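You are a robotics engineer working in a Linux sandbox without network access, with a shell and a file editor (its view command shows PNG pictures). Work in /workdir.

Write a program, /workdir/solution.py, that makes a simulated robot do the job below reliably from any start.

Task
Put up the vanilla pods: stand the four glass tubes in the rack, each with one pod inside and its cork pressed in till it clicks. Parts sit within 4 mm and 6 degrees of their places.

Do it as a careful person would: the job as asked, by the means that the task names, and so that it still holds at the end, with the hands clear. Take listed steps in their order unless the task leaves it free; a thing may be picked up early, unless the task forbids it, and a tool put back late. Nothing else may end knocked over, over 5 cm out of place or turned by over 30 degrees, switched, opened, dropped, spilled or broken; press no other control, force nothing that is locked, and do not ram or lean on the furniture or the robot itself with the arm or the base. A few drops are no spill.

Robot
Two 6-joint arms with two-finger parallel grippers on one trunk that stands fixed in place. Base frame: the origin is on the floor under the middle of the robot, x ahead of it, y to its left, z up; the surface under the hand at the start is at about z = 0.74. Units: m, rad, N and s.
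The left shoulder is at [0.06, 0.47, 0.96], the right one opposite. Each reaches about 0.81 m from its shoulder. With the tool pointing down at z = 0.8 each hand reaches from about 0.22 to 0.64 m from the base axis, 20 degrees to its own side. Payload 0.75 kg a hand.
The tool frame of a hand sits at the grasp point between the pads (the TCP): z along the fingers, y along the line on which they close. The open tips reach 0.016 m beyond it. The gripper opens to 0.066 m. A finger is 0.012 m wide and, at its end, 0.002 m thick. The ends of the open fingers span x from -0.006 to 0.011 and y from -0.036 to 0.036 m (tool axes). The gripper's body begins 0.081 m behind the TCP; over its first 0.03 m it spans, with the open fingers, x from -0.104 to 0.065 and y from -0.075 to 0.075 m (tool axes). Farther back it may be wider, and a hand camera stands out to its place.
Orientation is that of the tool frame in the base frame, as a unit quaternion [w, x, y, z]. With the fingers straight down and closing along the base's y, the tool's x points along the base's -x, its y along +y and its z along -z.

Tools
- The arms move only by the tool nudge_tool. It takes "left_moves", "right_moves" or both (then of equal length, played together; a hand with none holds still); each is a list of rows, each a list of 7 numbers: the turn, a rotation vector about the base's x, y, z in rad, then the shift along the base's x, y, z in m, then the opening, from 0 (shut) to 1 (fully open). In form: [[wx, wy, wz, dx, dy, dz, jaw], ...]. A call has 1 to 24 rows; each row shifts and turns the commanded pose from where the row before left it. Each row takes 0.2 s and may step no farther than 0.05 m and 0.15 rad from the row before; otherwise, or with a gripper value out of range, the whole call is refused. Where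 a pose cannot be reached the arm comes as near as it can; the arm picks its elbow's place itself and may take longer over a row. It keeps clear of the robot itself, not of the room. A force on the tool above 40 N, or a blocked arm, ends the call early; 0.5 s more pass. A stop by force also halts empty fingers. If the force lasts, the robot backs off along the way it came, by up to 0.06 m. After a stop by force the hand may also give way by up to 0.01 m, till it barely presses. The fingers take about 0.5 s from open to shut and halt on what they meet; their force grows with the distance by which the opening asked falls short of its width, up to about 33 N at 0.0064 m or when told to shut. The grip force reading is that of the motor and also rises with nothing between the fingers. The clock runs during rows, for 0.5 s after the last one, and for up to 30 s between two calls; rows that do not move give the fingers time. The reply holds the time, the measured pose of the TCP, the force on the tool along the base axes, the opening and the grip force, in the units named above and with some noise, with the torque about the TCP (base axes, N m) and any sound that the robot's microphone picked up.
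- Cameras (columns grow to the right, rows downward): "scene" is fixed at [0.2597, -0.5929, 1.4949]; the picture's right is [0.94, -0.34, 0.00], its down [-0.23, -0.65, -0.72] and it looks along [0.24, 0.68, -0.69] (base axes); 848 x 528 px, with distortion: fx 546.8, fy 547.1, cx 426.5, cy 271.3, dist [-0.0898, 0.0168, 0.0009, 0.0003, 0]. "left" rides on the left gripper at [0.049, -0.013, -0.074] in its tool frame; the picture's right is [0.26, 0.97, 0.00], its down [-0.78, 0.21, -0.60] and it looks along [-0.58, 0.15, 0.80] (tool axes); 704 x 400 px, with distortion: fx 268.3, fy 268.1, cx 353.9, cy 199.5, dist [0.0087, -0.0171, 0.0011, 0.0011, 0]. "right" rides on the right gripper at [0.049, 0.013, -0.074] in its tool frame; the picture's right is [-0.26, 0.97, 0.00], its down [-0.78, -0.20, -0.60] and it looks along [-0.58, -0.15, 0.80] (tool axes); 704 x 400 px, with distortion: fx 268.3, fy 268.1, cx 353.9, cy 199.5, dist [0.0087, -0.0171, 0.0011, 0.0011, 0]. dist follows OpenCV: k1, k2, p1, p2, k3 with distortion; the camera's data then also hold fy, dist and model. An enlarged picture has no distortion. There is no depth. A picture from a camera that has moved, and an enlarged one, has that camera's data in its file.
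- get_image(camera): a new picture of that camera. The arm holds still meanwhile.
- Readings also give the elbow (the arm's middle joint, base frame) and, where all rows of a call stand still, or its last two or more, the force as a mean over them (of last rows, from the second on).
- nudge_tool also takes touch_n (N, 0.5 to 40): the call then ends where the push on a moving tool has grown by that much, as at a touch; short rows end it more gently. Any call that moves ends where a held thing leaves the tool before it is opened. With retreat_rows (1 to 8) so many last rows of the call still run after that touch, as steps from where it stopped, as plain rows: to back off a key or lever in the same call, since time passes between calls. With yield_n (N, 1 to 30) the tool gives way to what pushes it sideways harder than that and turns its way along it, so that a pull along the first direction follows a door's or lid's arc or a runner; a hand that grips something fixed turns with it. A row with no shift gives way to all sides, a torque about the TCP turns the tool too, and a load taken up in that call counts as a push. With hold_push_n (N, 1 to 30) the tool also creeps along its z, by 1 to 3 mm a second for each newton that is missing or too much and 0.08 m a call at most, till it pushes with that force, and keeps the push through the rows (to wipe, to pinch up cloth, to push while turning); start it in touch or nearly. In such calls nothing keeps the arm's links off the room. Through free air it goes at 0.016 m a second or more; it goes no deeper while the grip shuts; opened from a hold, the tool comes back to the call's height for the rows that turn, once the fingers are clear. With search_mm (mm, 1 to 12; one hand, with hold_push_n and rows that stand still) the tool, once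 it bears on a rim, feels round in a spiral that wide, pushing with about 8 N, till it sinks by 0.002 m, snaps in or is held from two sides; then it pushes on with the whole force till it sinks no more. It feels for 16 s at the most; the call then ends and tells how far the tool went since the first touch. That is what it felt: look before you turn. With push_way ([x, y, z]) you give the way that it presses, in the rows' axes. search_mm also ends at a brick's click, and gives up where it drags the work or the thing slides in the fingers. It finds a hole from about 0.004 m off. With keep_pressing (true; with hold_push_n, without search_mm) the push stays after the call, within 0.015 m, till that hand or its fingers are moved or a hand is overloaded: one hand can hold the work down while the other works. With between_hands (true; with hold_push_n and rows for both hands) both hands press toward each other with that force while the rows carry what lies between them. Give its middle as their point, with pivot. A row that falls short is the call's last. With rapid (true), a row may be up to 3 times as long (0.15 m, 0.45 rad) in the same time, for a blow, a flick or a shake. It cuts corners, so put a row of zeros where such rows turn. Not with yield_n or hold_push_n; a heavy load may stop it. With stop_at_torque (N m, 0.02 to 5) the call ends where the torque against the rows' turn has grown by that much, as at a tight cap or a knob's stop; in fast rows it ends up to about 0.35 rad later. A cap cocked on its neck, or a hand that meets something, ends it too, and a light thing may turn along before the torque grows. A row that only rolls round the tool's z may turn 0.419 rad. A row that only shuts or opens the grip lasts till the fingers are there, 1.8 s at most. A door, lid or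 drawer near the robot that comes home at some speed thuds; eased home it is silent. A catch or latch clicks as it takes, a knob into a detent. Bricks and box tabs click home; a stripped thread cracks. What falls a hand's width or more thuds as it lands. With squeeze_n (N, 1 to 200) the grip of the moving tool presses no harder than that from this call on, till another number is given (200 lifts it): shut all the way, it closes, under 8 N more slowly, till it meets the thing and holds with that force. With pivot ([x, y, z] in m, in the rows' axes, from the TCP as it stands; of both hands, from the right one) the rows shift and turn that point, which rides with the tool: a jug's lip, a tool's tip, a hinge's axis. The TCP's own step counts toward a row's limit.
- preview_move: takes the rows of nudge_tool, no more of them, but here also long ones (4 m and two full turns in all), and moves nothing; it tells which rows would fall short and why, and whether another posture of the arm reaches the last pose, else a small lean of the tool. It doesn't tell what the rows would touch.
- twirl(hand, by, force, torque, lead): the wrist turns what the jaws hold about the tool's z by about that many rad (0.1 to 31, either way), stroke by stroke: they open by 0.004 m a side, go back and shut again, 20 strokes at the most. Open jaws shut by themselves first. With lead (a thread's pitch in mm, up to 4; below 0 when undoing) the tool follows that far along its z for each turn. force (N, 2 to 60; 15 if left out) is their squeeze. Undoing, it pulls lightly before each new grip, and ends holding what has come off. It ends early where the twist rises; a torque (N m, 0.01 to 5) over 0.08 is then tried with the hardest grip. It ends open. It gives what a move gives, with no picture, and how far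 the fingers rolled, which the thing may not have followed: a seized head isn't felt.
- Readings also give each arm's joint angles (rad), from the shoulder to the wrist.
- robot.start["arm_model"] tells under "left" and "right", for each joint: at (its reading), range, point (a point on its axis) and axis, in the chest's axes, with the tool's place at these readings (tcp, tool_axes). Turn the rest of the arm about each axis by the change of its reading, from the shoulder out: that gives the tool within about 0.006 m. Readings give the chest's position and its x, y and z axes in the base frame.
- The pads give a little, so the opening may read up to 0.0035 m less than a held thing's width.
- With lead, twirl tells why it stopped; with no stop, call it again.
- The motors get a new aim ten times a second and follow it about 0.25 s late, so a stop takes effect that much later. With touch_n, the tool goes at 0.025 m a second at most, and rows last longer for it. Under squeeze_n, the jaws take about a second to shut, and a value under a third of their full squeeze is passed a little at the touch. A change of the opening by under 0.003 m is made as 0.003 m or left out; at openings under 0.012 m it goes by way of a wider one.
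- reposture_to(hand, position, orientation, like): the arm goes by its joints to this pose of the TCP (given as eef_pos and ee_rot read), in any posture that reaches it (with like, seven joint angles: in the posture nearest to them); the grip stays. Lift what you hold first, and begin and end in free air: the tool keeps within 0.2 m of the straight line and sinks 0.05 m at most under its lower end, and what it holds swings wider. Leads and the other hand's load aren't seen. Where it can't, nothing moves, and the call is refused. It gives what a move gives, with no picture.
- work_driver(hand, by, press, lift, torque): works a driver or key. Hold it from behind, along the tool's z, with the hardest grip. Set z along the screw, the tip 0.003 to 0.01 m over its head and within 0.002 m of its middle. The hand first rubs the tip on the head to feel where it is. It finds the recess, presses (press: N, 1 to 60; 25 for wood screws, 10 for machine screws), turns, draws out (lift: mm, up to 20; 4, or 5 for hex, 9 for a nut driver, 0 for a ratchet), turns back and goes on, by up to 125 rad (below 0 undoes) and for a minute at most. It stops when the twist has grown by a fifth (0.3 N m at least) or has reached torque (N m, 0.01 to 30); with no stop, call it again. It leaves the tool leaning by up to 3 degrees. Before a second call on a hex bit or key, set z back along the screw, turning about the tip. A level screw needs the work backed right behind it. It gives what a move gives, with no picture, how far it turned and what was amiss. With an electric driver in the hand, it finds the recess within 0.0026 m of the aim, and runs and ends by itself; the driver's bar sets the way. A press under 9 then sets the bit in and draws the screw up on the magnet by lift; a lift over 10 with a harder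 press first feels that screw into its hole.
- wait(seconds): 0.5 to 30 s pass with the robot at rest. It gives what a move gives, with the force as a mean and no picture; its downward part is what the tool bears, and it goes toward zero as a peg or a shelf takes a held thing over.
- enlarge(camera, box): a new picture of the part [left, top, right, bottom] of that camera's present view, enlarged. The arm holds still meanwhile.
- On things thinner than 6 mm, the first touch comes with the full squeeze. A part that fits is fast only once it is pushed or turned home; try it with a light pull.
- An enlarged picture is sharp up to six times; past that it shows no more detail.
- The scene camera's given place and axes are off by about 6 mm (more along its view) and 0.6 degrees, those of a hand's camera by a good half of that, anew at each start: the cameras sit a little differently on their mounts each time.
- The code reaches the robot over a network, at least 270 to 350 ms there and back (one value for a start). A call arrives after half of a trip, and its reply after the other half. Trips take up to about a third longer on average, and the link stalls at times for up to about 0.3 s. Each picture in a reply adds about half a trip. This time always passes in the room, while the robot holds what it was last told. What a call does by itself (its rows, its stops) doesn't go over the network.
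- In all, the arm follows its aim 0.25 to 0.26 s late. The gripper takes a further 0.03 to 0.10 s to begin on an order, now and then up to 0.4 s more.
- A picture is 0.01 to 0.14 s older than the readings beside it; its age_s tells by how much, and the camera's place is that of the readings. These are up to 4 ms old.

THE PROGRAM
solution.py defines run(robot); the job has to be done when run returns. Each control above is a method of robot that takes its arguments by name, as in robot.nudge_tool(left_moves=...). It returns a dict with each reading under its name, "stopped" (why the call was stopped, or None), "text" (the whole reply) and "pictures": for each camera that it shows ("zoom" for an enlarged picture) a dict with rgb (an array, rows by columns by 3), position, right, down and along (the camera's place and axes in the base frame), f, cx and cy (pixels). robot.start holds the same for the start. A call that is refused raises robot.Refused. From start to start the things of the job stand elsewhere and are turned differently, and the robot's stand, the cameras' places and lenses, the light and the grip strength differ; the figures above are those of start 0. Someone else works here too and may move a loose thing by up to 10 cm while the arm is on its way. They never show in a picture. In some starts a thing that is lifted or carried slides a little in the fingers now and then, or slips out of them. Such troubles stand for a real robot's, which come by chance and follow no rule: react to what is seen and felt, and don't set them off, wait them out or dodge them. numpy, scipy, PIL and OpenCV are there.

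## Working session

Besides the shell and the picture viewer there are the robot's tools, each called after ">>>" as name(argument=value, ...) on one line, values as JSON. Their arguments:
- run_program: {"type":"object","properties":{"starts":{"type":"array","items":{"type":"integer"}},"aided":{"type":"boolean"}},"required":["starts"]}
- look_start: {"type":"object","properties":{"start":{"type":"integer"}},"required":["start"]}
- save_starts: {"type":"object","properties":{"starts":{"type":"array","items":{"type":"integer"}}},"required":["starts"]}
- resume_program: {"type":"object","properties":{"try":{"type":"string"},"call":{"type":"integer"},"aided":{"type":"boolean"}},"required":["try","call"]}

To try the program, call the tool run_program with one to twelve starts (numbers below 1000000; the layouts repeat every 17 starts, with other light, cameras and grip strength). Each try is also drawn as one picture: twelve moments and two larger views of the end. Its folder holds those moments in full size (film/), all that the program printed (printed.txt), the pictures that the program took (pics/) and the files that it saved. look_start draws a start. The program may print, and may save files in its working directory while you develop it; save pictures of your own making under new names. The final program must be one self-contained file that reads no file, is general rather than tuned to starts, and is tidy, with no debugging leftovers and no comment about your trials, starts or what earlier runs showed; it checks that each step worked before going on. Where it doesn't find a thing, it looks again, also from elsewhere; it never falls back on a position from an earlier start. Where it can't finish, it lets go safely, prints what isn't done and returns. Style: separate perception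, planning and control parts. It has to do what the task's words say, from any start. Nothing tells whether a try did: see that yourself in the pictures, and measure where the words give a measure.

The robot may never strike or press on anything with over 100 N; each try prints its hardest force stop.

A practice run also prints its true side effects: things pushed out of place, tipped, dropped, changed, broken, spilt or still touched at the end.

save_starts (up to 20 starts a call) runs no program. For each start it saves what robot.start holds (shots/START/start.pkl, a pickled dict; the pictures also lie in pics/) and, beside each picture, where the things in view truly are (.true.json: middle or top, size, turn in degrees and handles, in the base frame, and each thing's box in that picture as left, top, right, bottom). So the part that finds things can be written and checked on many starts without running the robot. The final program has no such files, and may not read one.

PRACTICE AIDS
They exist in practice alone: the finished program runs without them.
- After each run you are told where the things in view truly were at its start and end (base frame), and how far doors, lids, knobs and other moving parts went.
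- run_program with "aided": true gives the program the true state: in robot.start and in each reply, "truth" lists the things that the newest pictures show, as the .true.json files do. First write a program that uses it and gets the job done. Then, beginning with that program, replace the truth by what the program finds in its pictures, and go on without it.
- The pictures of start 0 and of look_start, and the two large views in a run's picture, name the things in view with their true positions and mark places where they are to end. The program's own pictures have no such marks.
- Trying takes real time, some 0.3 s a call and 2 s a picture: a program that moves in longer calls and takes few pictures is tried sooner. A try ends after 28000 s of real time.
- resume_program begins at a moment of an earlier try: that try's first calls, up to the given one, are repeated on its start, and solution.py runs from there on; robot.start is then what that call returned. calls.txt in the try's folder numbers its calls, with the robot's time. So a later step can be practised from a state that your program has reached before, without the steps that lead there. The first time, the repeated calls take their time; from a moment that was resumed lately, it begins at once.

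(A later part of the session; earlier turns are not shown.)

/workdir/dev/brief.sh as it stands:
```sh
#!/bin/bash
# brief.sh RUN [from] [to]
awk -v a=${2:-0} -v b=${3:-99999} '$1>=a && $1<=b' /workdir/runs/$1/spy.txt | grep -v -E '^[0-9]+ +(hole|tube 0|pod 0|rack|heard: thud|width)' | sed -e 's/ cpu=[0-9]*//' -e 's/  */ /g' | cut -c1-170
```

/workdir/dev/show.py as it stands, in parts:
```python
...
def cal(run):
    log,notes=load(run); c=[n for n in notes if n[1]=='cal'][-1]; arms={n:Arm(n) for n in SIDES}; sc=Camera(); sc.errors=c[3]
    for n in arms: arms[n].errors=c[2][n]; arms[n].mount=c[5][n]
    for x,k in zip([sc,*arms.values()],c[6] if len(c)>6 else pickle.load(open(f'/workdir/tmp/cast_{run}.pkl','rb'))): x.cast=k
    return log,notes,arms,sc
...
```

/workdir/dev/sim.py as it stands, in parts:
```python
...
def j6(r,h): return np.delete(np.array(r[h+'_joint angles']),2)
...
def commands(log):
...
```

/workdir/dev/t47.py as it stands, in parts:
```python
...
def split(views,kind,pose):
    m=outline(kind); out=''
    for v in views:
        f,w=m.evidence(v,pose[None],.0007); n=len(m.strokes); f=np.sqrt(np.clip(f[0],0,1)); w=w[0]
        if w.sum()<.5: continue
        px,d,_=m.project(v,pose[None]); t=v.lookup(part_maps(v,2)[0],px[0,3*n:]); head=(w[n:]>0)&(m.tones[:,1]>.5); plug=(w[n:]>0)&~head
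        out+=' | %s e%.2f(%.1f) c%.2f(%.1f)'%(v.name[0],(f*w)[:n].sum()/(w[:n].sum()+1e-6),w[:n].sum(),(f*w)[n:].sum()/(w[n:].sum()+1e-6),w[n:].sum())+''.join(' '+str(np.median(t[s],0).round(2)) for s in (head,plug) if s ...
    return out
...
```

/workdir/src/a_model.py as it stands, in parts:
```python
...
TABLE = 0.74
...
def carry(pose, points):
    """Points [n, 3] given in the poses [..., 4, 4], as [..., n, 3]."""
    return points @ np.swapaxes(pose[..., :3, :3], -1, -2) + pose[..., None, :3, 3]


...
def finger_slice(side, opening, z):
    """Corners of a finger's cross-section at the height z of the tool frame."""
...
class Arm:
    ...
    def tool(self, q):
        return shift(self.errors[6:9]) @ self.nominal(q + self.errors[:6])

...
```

View /workdir/tmp/a.png

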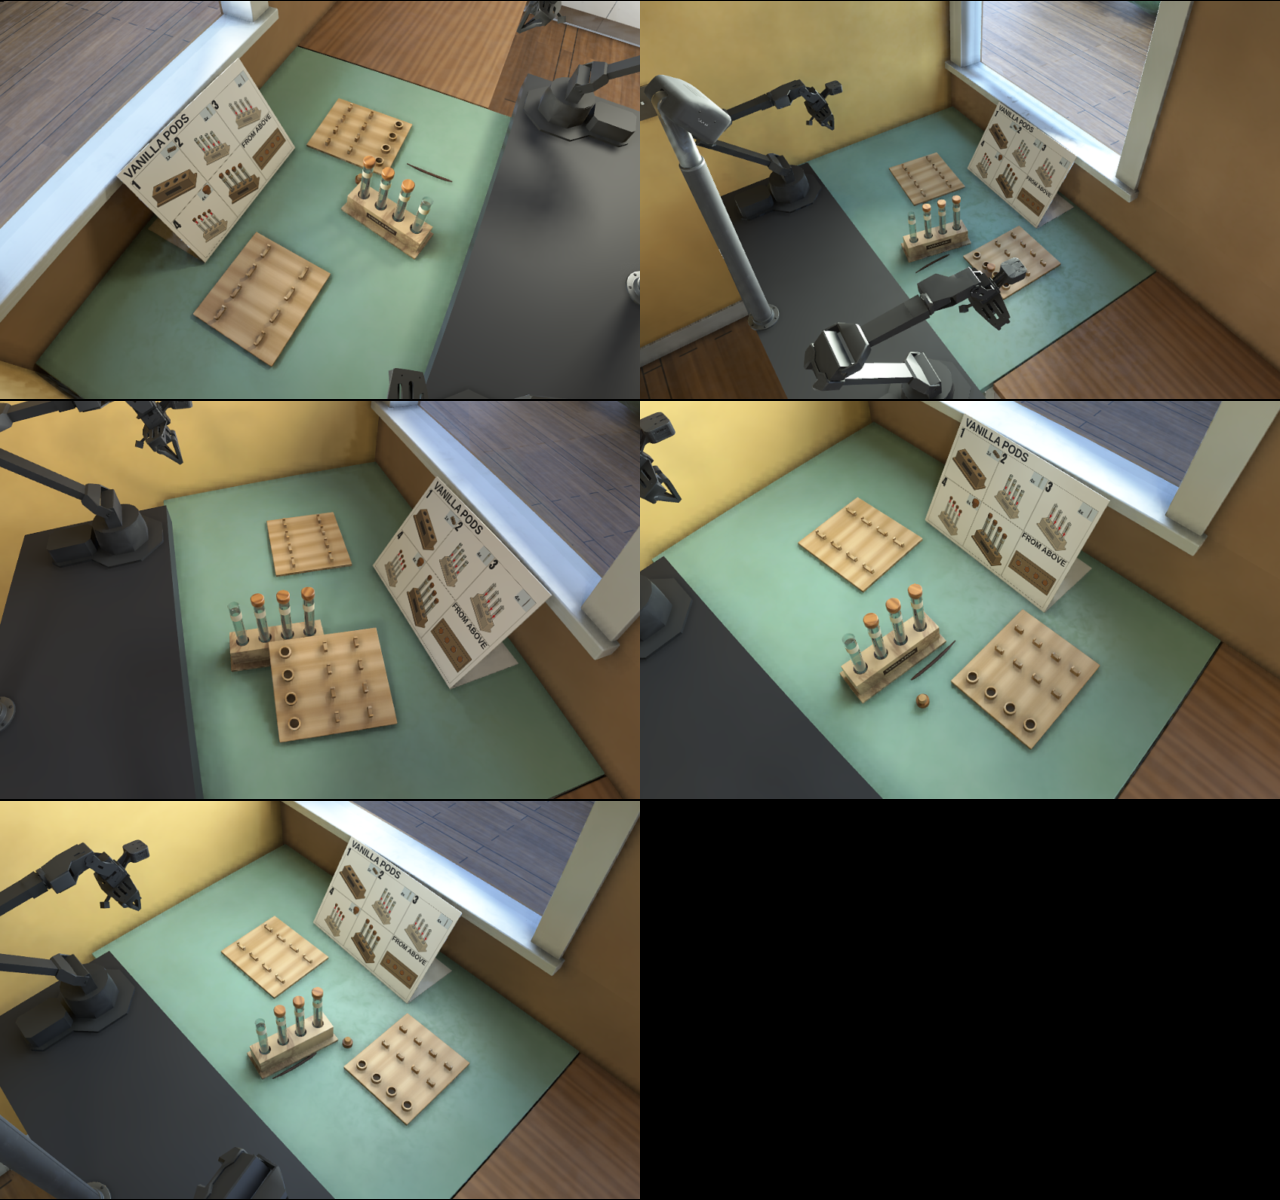

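View /workdir/runs/021_start43/film.png

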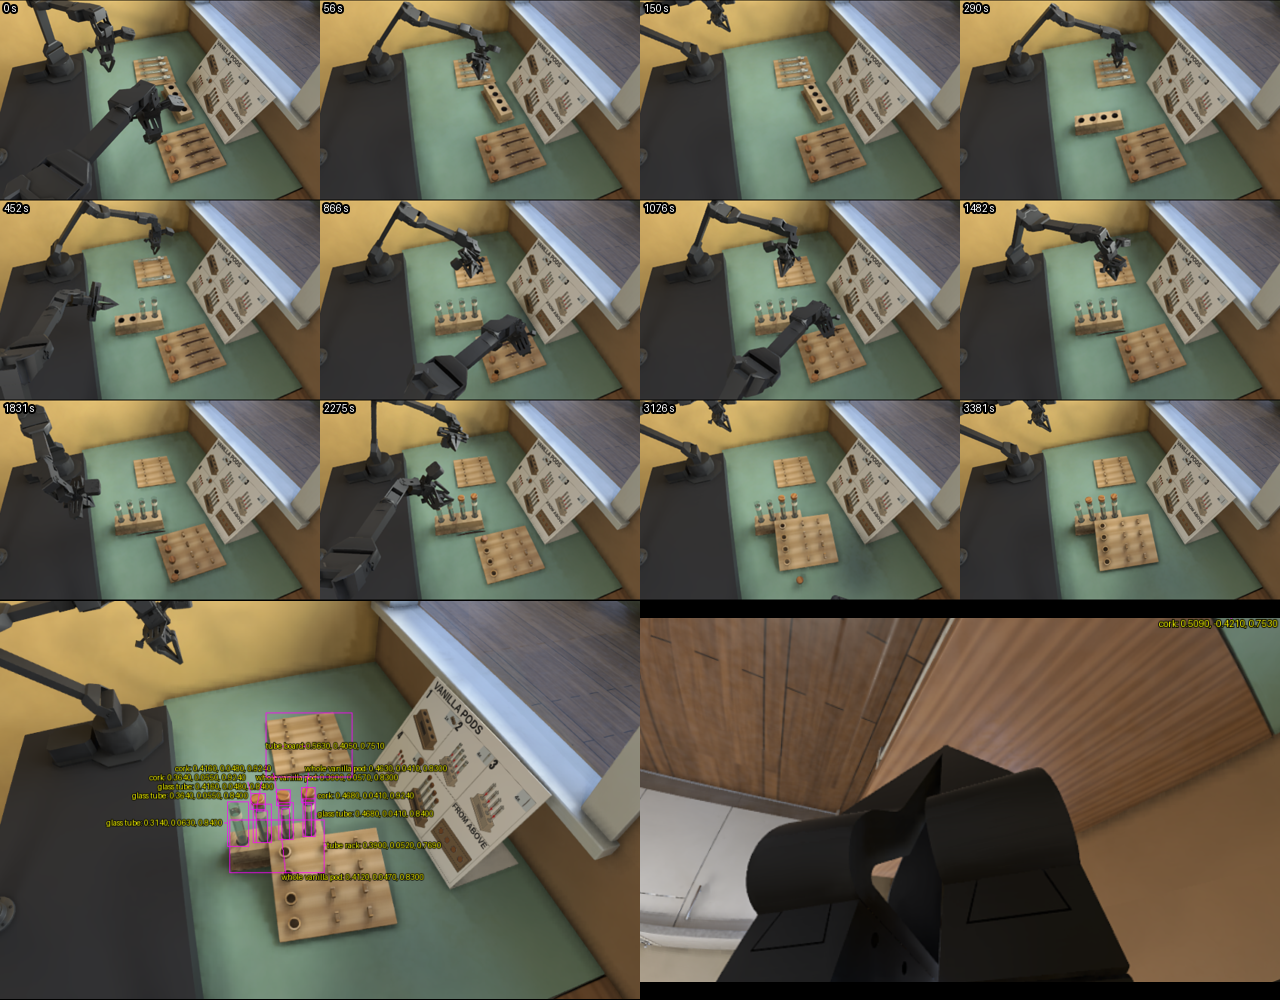

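```bash
cd /workdir; grep -n -E 'DROP|SETBACK|moved .*board|world rack|stopped' runs/021_start43/spy.txt | cut -c1-150 | head -60
```

```text
5:69   world rack [ 0.604  0.11  -1.501] [0.0 -0.5] |||
14:102   world rack [ 0.387  0.049 -0.139] [-0.2 0.9] |||
55:224 DROP tube 0.85 [317.9 83.4 926.9]
61:243   world rack [ 0.387  0.049 -0.141] [-0.1 0.6] |t|t|t
82:300   world rack [ 0.387  0.049 -0.139] [-0.3 0.5] t|t|t|t
101:349 DROP pod 0.6 [416.7 -4.3 954.5]
109:370   world rack [ 0.387  0.049 -0.138] [-0.3 0.5] t|t|t|tp
137:450 SETBACK in choose no pod is within reach
144:469   world rack [ 0.387  0.049 -0.138] [-0.2 0.5] t|tp|tp|tp
148:469 SETBACK in choose no pod is within reach
155:486   world rack [ 0.387  0.049 -0.138] [-0.3 0.4] t|tp|tp|tp
162:528 SETBACK in fetch the pod is not where it was seen
169:547   world rack [ 0.387  0.049 -0.138] [-0.3 0.4] t|tp|tp|tp
176:588 SETBACK in fetch the pod is not where it was seen
183:606   world rack [ 0.387  0.049 -0.138] [-0.2 0.5] t|tp|tp|tp
190:649 SETBACK in fetch the pod is not where it was seen
197:666   world rack [ 0.387  0.049 -0.138] [-0.2 0.5] t|tp|tp|tp
204:687 SETBACK in fetch the pod is not where it was seen
211:705   world rack [ 0.387  0.049 -0.138] [-0.2 0.5] t|tp|tp|tp
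218:717 DROP cork 0.85 [455.9 14.6 973.5]
221:723   moved pod board [-0.005 -0.003 -0.026]
227:738   world rack [ 0.387  0.049 -0.138] [-0.2 0.5] t|tp|tp|tp
245:773 SETBACK in fetch the cork is not where it was seen
247:778   moved pod board [-0.004 -0.003 -0.027]
253:792   world rack [ 0.387  0.049 -0.138] [-0.2 0.5] t|tp|tp|tpc
275:877 SETBACK in fetch the cork is seen in a new place each time
282:894   world rack [ 0.387  0.049 -0.138] [-0.2 0.5] t|tp|tpc|tpc
293:942 DROP cork 0.0 [475.9 -79.2 829.5]
295:948   moved pod board [-0.004 -0.004  0.017]
301:961   world rack [ 0.387  0.049 -0.138] [-0.2 0.5] t|tp|tpc|tpc
314:1014 SETBACK in put_in the cork cannot be put in as it is held
316:1019   moved pod board [-0.074  0.076 -0.166]
322:1034   world rack [ 0.387  0.049 -0.14 ] [-0.3 0.4] t|tp|tpc|tpc
332:1060   world rack [ 0.387  0.049 -0.14 ] [-0.2 0.4] t|tp|tpc|tpc
353:1113   world rack [ 0.387  0.049 -0.14 ] [-0.3 0.4] t|tpc|tpc|tpc
368:1173   world rack [ 0.387  0.049 -0.139] [-0.2 0.4] t|tpc!|tpc!|tpc!
```

```bash
cd /workdir; dev/brief.sh 021_start43 890 1036; cd dev; python show.py 021_start43 962 1016
```

```text
894 world rack [ 0.387 0.049 -0.138] [-0.2 0.5] t|tp|tpc|tpc
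894 cork 0.26 err[-0.4 1.9 -3.2] tilt 19/20; 0.25 err[161.7 419.5 -155.2] tilt 90/0
894 fetch cork 1 t=2524
895 search cork t=2555
922 chose right [473.0 -74.3 762.3] lean 25 angle 24
926 near cork 0.52 moved 6.4 err[-0.0 1.3 -2.5] tilt 19/20
929 near cork 0.32 moved 7.1 err[2.0 1.6 -5.1] tilt 1/20
932 near cork 0.56 moved 6.9 err[0.1 1.3 -2.3] tilt 18/20
935 near cork 0.48 moved 1.2 err[0.2 1.8 -3.3] tilt 20/20
942 DROP cork 0.0 [475.9 -79.2 829.5]
944 survey t=2719
948 moved pod board [-0.004 -0.004 0.017]
961 world rack [ 0.387 0.049 -0.138] [-0.2 0.5] t|tp|tpc|tpc
961 cork 0.41 err[-0.6 1.5 -0.8] tilt 0/0; 0.23 err[161.8 419.7 -155.4] tilt 90/0
961 fetch cork 1 t=2754
963 search cork t=2779
989 chose right [465.0 -79.4 762.5] lean 24 angle 24
993 near cork 0.64 moved 1.2 err[-0.2 1.0 -1.4] tilt 0/0
999 put_in right 1 t=2910
1011 reg left True [-0.0 0.4 0.3] head -151
1013 reg left True [2.0 -1.6 -0.3] head -76
1014 reg scene True [0.6 -1.1 -0.3] head 86
1014 held cork 0.42 foot moved [0.9 1.3 2.0] err[0.1 1.4 -1.4] tilt 20/26 tube off [-0.0 0.9 0.0]
1014 SETBACK in put_in the cork cannot be put in as it is held
1014 survey t=2941
1019 moved pod board [-0.074 0.076 -0.166]
1034 world rack [ 0.387 0.049 -0.14 ] [-0.3 0.4] t|tp|tpc|tpc
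1034 cork 0.28 err[-29.4 -95.1 -144.1] tilt 158/0
1034 lay_down right 1 t=2993
962 2777 l 4 [ 261.   469.2 1043.8] lag [ 43 -13  11 -20 -16  43] F [-1  0 -1] w0.0 
963 2779 r 4 [ 199.1 -608.7 1041.6] lag [-10  -7  -2   7  -6  -6] F [ 0 -2 -1] w0.0 
   > search ['cork']
964 enlarge scene
965 2785 l 23 [518.4 287.1 861.6] lag [  8   5 -27  -6  16   6] F [-12  10   2] w0.0 
966 enlarge left
967 2790 l 18 [427.9 400.8 866.9] lag [24 11 -4 -2 28 24] F [1 2 1] w0.0 
968 enlarge left
969 2796 l 22 [ 256.9  468.7 1042.7] lag [ 47  -9   8 -20 -17  51] F [-2  0 -2] w0.0 
970 enlarge scene
971 2811 l 20 [541.2 234.5 924.3] lag [ 13 -14  -1   2 -19   3] F [-2  1  0] w0.0 
972 enlarge left
973 2815 l 14 [486.8  93.7 980.5] lag [ 10  -2 -27 -15   0  17] F [ 0 -1 -1] w0.0 
974 enlarge left
975 2821 l 22 [ 261.   470.2 1047.4] lag [ 46  -7   7 -22 -15  49] F [-2 -1 -1] w0.0 
976 enlarge scene
977 2833 l 18 [361.2 148.4 980.6] lag [  7 -10  -9   4 -20  10] F [0 0 0] w0.0 
978 enlarge left
979 2839 l 22 [166.9  82.  929. ] lag [  4   5 -25 -10   9   7] F [ 1 -3 -2] w0.0 
980 enlarge left
981 2845 l 21 [ 262.4  470.8 1048. ] lag [ 34  -9  10 -10 -14  37] F [ 2 -1  5] w0.0 
982 enlarge scene
983 2859 r 23 [ 399.2 -305.8  925.9] lag [ -1 -12 -10 -14  -7  13] F [ 0  0 -4] w0.0 
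984 enlarge right
985 2864 r 15 [ 445.9 -422.3  857.1] lag [ -2   1 -14   8   2  -6] F [-11   0   1] w0.0 
986 2867 r 14 [ 528.  -492.9  884.5] lag [  4 -14 -12   4   2   5] F [ 0 -1  0] w0.0 
987 enlarge right
988 2872 r 14 [ 355.1 -585.4 1014.3] lag [  0 -17   0   1   0   7] F [ 9 -6  2] w0.0 
989 2875 r 14 [ 197.3 -608.8 1046.3] lag [ -6   5  -3   6  -8 -10] F [-1  0  3] w0.0 
990 2890 r 17 [ 487.6 -400.4  987.4] lag [  1  -1 -14   4  -2  -6] F [-12   0  -3] w40.6 
991 2894 r 16 [463.7 -93.6 827.8] lag [ -5 -12 -15   5   2  -3] F [-2 -2 -1] w40.6 
992 enlarge scene
993 enlarge right
994 2900 r 6 [464.9 -87.3 799.6] lag [ -3 -12 -14   5   0  -5] F [-10  -7   0] w40.6 
995 2902 r 4 [466.3 -85.9 802.6] lag [ -3 -10 -13   6   3  -7] F [0 0 1] w40.6 
   settle 1 [-0.8 -1.4 -3.4] [ 0.6 -0.  -0.5] [-0.1  0.3 -0.1]
996 2904 r 7 [466.1 -81.  773.9] lag [ -2 -13 -13   7   4  -7] F [1 0 0] w40.6 
997 2906 r 4 [465.8 -79.3 776.1] lag [ -3 -10 -11   2   2   6] F [-4 -2  3] w40.6 
   settle 1 [ 0.5 -1.  -1.8] [0.3 0.7 0.4] [0.2 0.1 0.5]
998 2907 r 4 [465.7 -79.1 776.2] lag [ -3 -10 -11   0   2   6] F [-3 -2  1] w26.6 
999 2910 r 8 [462.6 -83.5 821.8] lag [ -2 -32 -18   5   3  -1] F [ 2  2 -7] w26.6 
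   > put_in ['right', 1]
1000 2914 l 14 [ 365.4  295.5 1069.9] lag [ 21  -2 -11   4 -12  16] F [-10   2  -5] w0.0 
1001 2918 l 14 [410.3 112.7 941.3] lag [ 10  -4 -29   5  -3  12] F [-14   6   0] w0.0 
1002 2922 r 14 [360.2  52.7 970.2] lag [ -4 -11 -17   3   3   4] F [-4 -7 -1] w25.9 
1003 2923 r 4 [362.1  51.5 966.4] lag [ -2 -16 -10   4  -5   2] F [-5 -9 -4] w25.9 
1004 2925 r 4 [361.5  51.8 966.4] lag [ -3 -16  -7   7  -9  -4] F [-2 -3 -1] w25.9 
1005 2927 r 4 [361.8  52.3 966.6] lag [ -3 -16  -4   8  -9  -7] F [-3 -4  0] w25.9 
1006 2928 r 4 [362.1  52.9 967. ] lag [ -3 -16   0   9  -8 -10] F [-1 -2 -1] w25.9 
1007 2930 r 4 [360.4  53.1 963.8] lag [ -3 -17  -6   1  -2  -1] F [ 5 10  4] w25.9 
1008 2932 r 4 [360.   52.4 962.8] lag [ -3 -16 -10  -2  -1   1] F [-1 -1 -1] w25.9 
1009 2933 r 4 [360.6  50.9 963.8] lag [ -3 -15 -10   2  -7  -4] F [ -7 -13  -5] w25.9 
1010 2935 r 4 [361.3  52.2 964.5] lag [ -3 -17  -7   2  -7  -3] F [-1 -2  0] w25.9 
   settle 8 [-1.   0.4  5.6] [ 0.1 -0.  -0.2] [ 0.6 -0.3 -0.1]
1011 enlarge left
1012 2941 l 24 [360.2 135.6 924.7] lag [ 19 -11  -5  22 -10  -5] F [ 4 -2 -2] w0.0 
1013 enlarge left
1014 enlarge scene
   > survey []
1015 2947 l 13 [ 282.   294.8 1003.6] lag [ 23 -22  12   5 -29  17] F [ 8 -2 -1] w0.0 
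```

```bash
cd /workdir; for r in runs/019_* runs/021_*; do echo $r $(grep -E 'moved (pod|tube) board' $r/spy.txt | sed -e 's/  */ /g' -e 's/moved //' -e 's/ board//' | tr '\n' ';'); done; cd dev; python show.py 021_start43 706 718;  python show.py 021_start43 933 944
```

```text
runs/019_start19
runs/019_start20 578 pod [-0.007 -0. -0. ];
runs/019_start24
runs/019_start27
runs/019_start29
runs/019_start31
runs/019_start33
runs/019_start34
runs/021_start35
runs/021_start40
runs/021_start42
runs/021_start43 723 pod [-0.005 -0.003 -0.026];778 pod [-0.004 -0.003 -0.027];948 pod [-0.004 -0.004 0.017];1019 pod [-0.074 0.076 -0.166];
runs/021_start47
runs/021_start51 742 pod [-0.02 -0.016 -0.224];
runs/021_start52 289 tube [-0.009 -0.023 0.087];
706 1947 r 16 [ 444.4 -449.4  988.7] lag [  0  -2 -16   8  -8  -5] F [-10   1  -2] w40.6 
707 1951 r 16 [ 472.4 -149.1  824.7] lag [  0 -18  -8  11  -4  -4] F [-9 -4  0] w40.6 
708 enlarge scene
709 enlarge right
710 1957 r 6 [ 475.7 -138.5  799.5] lag [  0 -16  -7   8   1  -3] F [-10  -5   0] w40.6 
711 1959 r 4 [ 475.3 -137.7  800.1] lag [  0 -19  -7   5   2   0] F [-6 -3  1] w40.6 
712 1960 r 4 [ 475.5 -136.9  802. ] lag [  0 -19  -5   3  -2   6] F [ 2  0 -1] w40.6 
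   settle 2 [ 0.  -0.9 -3.1] [-0.1  0.7 -0.6] [ 0.3 -0.1  0.3]
713 1963 r 7 [ 473.4 -129.2  775.1] lag [  0 -16 -14  -2   5  11] F [-6 -2  0] w40.6 
714 1964 r 4 [ 474.3 -128.9  775.6] lag [  0 -17  -4   9  -4  -4] F [-3 -2  1] w40.6 
   settle 1 [-1.1 -0.3 -0.9] [-0.2  0.  -0.4] [ 0.1 -0.1 -0.3]
715 1966 r 4 [ 474.2 -129.1  775.4] lag [  0 -17  -4  11  -4  -4] F [-3 -3  0] w26.6 
716 1969 r 9 [ 473.8 -129.1  830.5] lag [ -1 -26  -8   6   6  -3] F [ 1  1 -3] w26.2 
717 1974 r 18 [455.9  14.6 973.5] lag [ -4 -16 -15   0   0  -1] F [ -9 -12  -3] w26.2 
933 2697 r 12 [485.1 -92.  838.5] lag [  0 -19  -3   5  -6  -1] F [4 3 0] w40.6 
934 enlarge scene
935 enlarge right
936 2704 r 6 [479.6 -83.9 805.4] lag [ -3 -17  -5   6  -9  -3] F [-5 -4  1] w40.6 
937 2706 r 4 [482.4 -83.9 804.9] lag [ -2 -18  -1   9  -5  -7] F [-6 -5  1] w40.6 
938 2708 r 4 [481.3 -84.6 803.7] lag [ -2 -18  -2  12  -5  -9] F [1 0 0] w40.6 
   settle 2 [-1.1  0.4  1.7] [ 0.7 -0.3  0.1] [-0.2 -0.4 -0.3]
939 2710 r 7 [475.7 -77.3 775.4] lag [ -2 -20  -6   8  -5  -5] F [-9 -7  0] w40.6 
940 2712 r 4 [476.9 -76.5 776.6] lag [ -2 -18  -3   9  -4  -9] F [5 5 1] w40.6 
   settle 1 [-1.  -0.6 -1.6] [ 0.3  0.2 -0.4] [ 0.1  0.  -0.1]
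941 2714 r 4 [476.6 -75.8 776.9] lag [ -2 -18  -3   4  -4  -3] F [1 1 0] w26.6 
942 2716 r 9 [475.9 -79.2 829.5] lag [  1 -27 -12   6   3  -2] F [-4 -2 -4] w26.6 
943 2718 r 2 [475.9 -79.2 829.5] lag [  1 -27 -12   6   3  -2] F [-3 -2 -4] w39.4 
```

```bash
cd /workdir/dev; cat > t71.py <<'E'
from show import *
import glob,os
for run in sys.argv[1:]:
    log,notes,arms,sc=cal(run); C=commands(log)
    moved=[int(l.split()[0]) for l in open(f'/workdir/runs/{run}/spy.txt') if 'moved pod board' in l]
    for i,(name,kw,r) in enumerate(log):
        if name=='nudge_tool' and kw.get('squeeze_n')==30 and not isinstance(r,str):
            h='left' if 'left_moves' in kw else 'right'; q=j6(r,h); T=arms[h].tool(q); r2=log[i+1][2]
            if isinstance(r2,str) or T[2,3]<.768 and 0: continue
            tip=carry(T,finger_slice(1,0,.016))[:,2].min(); q2=j6(r2,h); T2=arms[h].tool(q2)
            print(run,i,h[0],'lean %2.0f'%np.degrees(np.arccos(-T[2,2])),'tip %.1f'%(1e3*(tip-TABLE)),'w %.1f %.1f'%(1e3*r[h+'_gripper_width'],1e3*r2[h+'_gripper_width']),'rise',((T2-T)[:3,3]*1e3).round(),'lag',((C[i][h]-q)*1e3).round().astype(int)[1:3],((C[i+1][h]-q2)*1e3).round().astype(int)[1:3],'MOVED' if any(0<m-i<45 for m in moved) else '')
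E
python t71.py 019_start{19,20,24,27,29,31,33,34} 021_start{35,40,42,43,47,51,52}
```

```text
019_start19 419 r lean 30 tip 20.0 w 25.9 25.9 rise [-2.  0. 54.] lag [-19  -5] [-25 -12] 
019_start19 452 r lean 28 tip 6.4 w 26.1 25.9 rise [-0. -1. 52.] lag [-23  -5] [-31 -13] 
019_start19 477 r lean 54 tip 3.2 w 26.4 26.4 rise [-0. -0. 59.] lag [-20  -6] [-22  -8] 
019_start19 512 r lean 51 tip 4.3 w 26.6 26.6 rise [-2. -1. 59.] lag [-18  -2] [-20  -5] 
019_start19 542 r lean 54 tip 4.6 w 26.6 26.6 rise [ 1.  0. 60.] lag [-16 -13] [-19  -8] 
019_start19 580 r lean 54 tip 5.2 w 25.9 25.9 rise [-1.  1. 55.] lag [-14 -10] [-27  -3] 
019_start20 572 r lean 30 tip 17.4 w 26.5 0.0 rise [-1. -0. 57.] lag [-14  -6] [-22  -8] MOVED
019_start20 601 r lean  1 tip 5.2 w 26.0 26.0 rise [-2.  0. 59.] lag [-12  -7] [-14  -7] 
019_start20 627 r lean 26 tip 12.5 w 26.0 26.0 rise [-1. -1. 58.] lag [-15  -5] [-21  -5] 
019_start20 664 r lean 37 tip 2.8 w 26.0 26.0 rise [-1. -1. 56.] lag [-14  -3] [-22  -4] 
019_start20 699 r lean 43 tip 3.1 w 26.5 26.5 rise [-1. -3. 56.] lag [-9 -5] [-18  -6] 
019_start20 765 r lean 49 tip 12.5 w 26.0 26.0 rise [ 1.  1. 59.] lag [-13   1] [-18   3] 
019_start24 568 r lean 30 tip 17.4 w 25.9 25.9 rise [-1. -1. 54.] lag [-17  -5] [-29  -5] 
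019_start24 599 r lean 24 tip 18.8 w 26.6 26.6 rise [ 0. -1. 53.] lag [-19  -4] [-33  -1] 
019_start24 629 r lean 19 tip 17.8 w 26.2 26.2 rise [-1. -2. 52.] lag [-24  -1] [-35  -5] 
019_start24 662 r lean 37 tip 5.6 w 26.2 26.2 rise [-1. -1. 53.] lag [-25 -11] [-38  -5] 
019_start24 702 r lean 51 tip 4.0 w 25.9 25.9 rise [-1. -1. 60.] lag [-21  -4] [-17 -15] 
019_start27 426 r lean 34 tip 17.9 w 25.9 25.9 rise [-1. -1. 56.] lag [-13 -13] [-19 -17] 
019_start27 460 r lean 24 tip 18.2 w 25.9 25.9 rise [-3. -2. 54.] lag [-15 -11] [-21 -21] 
019_start27 496 r lean 55 tip 5.2 w 25.9 25.9 rise [ 0. -1. 59.] lag [-14  -9] [-15  -9] 
019_start27 532 r lean 24 tip 9.9 w 25.9 25.9 rise [-3. -0. 51.] lag [-21  -2] [-33  -8] 
019_start31 521 r lean 42 tip 20.3 w 26.5 26.5 rise [-0. -0. 58.] lag [-19  -3] [-23  -2] 
019_start31 547 r lean 36 tip 18.2 w 26.0 26.0 rise [-2. -0. 56.] lag [-22  -2] [-26 -10] 
019_start31 572 r lean 20 tip 10.3 w 26.3 26.3 rise [-1.  0. 55.] lag [-26   0] [-32  -5] 
019_start31 604 r lean 33 tip 9.0 w 26.5 26.5 rise [-5.  0. 49.] lag [-20  -5] [-34 -11] 
019_start33 462 r lean 27 tip 17.9 w 26.4 26.4 rise [-2. -2. 56.] lag [-10 -20] [-16 -28] 
019_start33 501 r lean 25 tip 19.3 w 26.0 26.0 rise [-2. -1. 54.] lag [ -8 -25] [-20 -26] 
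019_start33 574 r lean 19 tip 18.5 w 26.0 26.0 rise [-0. -2. 56.] lag [ -7 -25] [-13 -32] 
019_start33 615 r lean 54 tip 2.9 w 26.4 26.4 rise [-0.  1. 57.] lag [-12 -24] [-19 -19] 
019_start33 657 r lean 49 tip 4.0 w 26.0 26.0 rise [ 0. -1. 59.] lag [-11 -24] [-14 -25] 
021_start35 807 r lean 36 tip 9.2 w 26.6 26.6 rise [-0. -0. 59.] lag [ -6 -22] [ -7 -22] 
021_start35 838 r lean 30 tip 8.5 w 26.1 26.1 rise [-2. -1. 54.] lag [ -2 -30] [-11 -35] 
021_start35 871 r lean 28 tip 17.6 w 26.2 26.2 rise [-0.  0. 59.] lag [ -7 -26] [ -8 -26] 
021_start35 901 r lean 54 tip 2.2 w 26.0 26.0 rise [ 1.  0. 59.] lag [ -6 -19] [ -7 -20] 
021_start35 931 r lean 53 tip 1.4 w 26.0 26.0 rise [-2.  2. 61.] lag [ -3 -21] [  2 -30] 
021_start35 971 r lean 52 tip 4.1 w 26.0 26.0 rise [-1. -0. 58.] lag [ -1 -25] [ -8 -25] 
021_start40 810 r lean 30 tip 18.4 w 26.4 26.4 rise [ 0. -2. 56.] lag [-15  -3] [-19  -8] 
021_start40 840 r lean 24 tip 9.6 w 26.4 26.4 rise [ 0. -0. 57.] lag [-15  -4] [-22  -4] 
021_start40 873 r lean 55 tip 10.0 w 25.9 25.9 rise [-1.  2. 57.] lag [-19   1] [-27   4] 
021_start40 907 r lean 49 tip 6.6 w 26.2 26.2 rise [ 1.  2. 62.] lag [-14  -1] [-15   8] 
021_start42 743 r lean 55 tip 4.8 w 26.2 26.2 rise [-1.  1. 58.] lag [ -4 -13] [-10  -9] 
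021_start42 772 r lean 23 tip 4.4 w 25.8 25.8 rise [-0. -3. 56.] lag [-9 -5] [-17  -8] 
021_start42 831 r lean 23 tip 19.3 w 26.5 26.5 rise [-1.  0. 56.] lag [-7 -9] [-17  -7] 
021_start42 867 r lean 53 tip 2.6 w 26.2 26.2 rise [-2.  2. 59.] lag [-10 -10] [-10 -18] 
021_start42 896 r lean 12 tip 5.8 w 25.8 25.8 rise [-3. -1. 54.] lag [ -1 -29] [ -7 -38] 
021_start43 715 r lean 36 tip 17.8 w 26.6 26.2 rise [-0.  0. 55.] lag [-17  -4] [-26  -8] MOVED
021_start43 747 r lean 36 tip 18.1 w 26.2 25.9 rise [-2. -1. 56.] lag [-18  -6] [-26  -8] MOVED
021_start43 801 r lean 15 tip 5.3 w 26.2 26.2 rise [-3. -2. 54.] lag [-14  -6] [-29  -7] 
021_start43 941 r lean 21 tip 20.2 w 26.6 26.6 rise [-1. -3. 53.] lag [-18  -3] [-27 -12] MOVED
021_start43 998 r lean 25 tip 18.3 w 26.6 26.6 rise [-3. -4. 46.] lag [-10 -11] [-32 -18] MOVED
021_start43 1075 r lean 23 tip 9.0 w 26.6 26.6 rise [-3. -2. 55.] lag [ -9 -11] [-17 -17] 
021_start47 760 r lean 36 tip 18.8 w 26.1 26.1 rise [-0.  1. 55.] lag [ -5 -23] [-20 -15] 
021_start47 790 r lean 36 tip 17.6 w 26.0 26.0 rise [-1.  1. 55.] lag [-15 -13] [-26 -12] 
021_start47 817 r lean 30 tip 18.7 w 26.1 26.1 rise [-2.  1. 55.] lag [-23  -4] [-30  -5] 
021_start47 845 r lean 18 tip 18.1 w 26.4 26.4 rise [-3. -1. 55.] lag [-19  -4] [-24 -10] 
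021_start47 876 r lean 48 tip 2.8 w 26.0 26.0 rise [-1. -0. 59.] lag [-15 -11] [-14 -14] 
021_start51 736 r lean 36 tip 18.3 w 26.5 26.5 rise [-4.  1. 51.] lag [ -8 -10] [-23 -13] MOVED
021_start51 764 r lean 32 tip 5.4 w 26.5 26.5 rise [-3. -2. 49.] lag [-13  -9] [-26 -19] 
021_start51 799 r lean 31 tip 19.0 w 26.0 26.0 rise [-1. -1. 55.] lag [-17   0] [-27   3] 
021_start51 851 r lean 42 tip 5.3 w 26.0 26.0 rise [-1.  1. 54.] lag [-13 -10] [-26  -2] 
021_start51 882 r lean 52 tip 3.0 w 26.0 26.0 rise [-1.  0. 56.] lag [ -5 -13] [-16 -13] 
021_start51 918 r lean 33 tip 5.0 w 26.0 26.0 rise [-1. -1. 58.] lag [ -1 -10] [-9 -9] 
021_start52 854 r lean 36 tip 9.5 w 26.4 26.4 rise [-2.  1. 56.] lag [-15   3] [-25   1] 
021_start52 885 r lean 27 tip 19.1 w 26.4 26.4 rise [-1.  0. 55.] lag [-15   0] [-27   1] 
021_start52 913 r lean 30 tip 9.7 w 26.4 26.4 rise [-4.  2. 55.] lag [-20  -6] [-27 -11] 
021_start52 944 r lean 54 tip 2.5 w 25.8 25.8 rise [-0. -0. 57.] lag [-16  -3] [-24  -4] 
021_start52 973 r lean 54 tip 1.3 w 26.1 26.1 rise [-1. -2. 58.] lag [-16  -2] [-18  -6] 
021_start52 1006 r lean 48 tip 1.9 w 25.8 25.8 rise [ 0. -0. 57.] lag [-14  -2] [-21  -3] 
```

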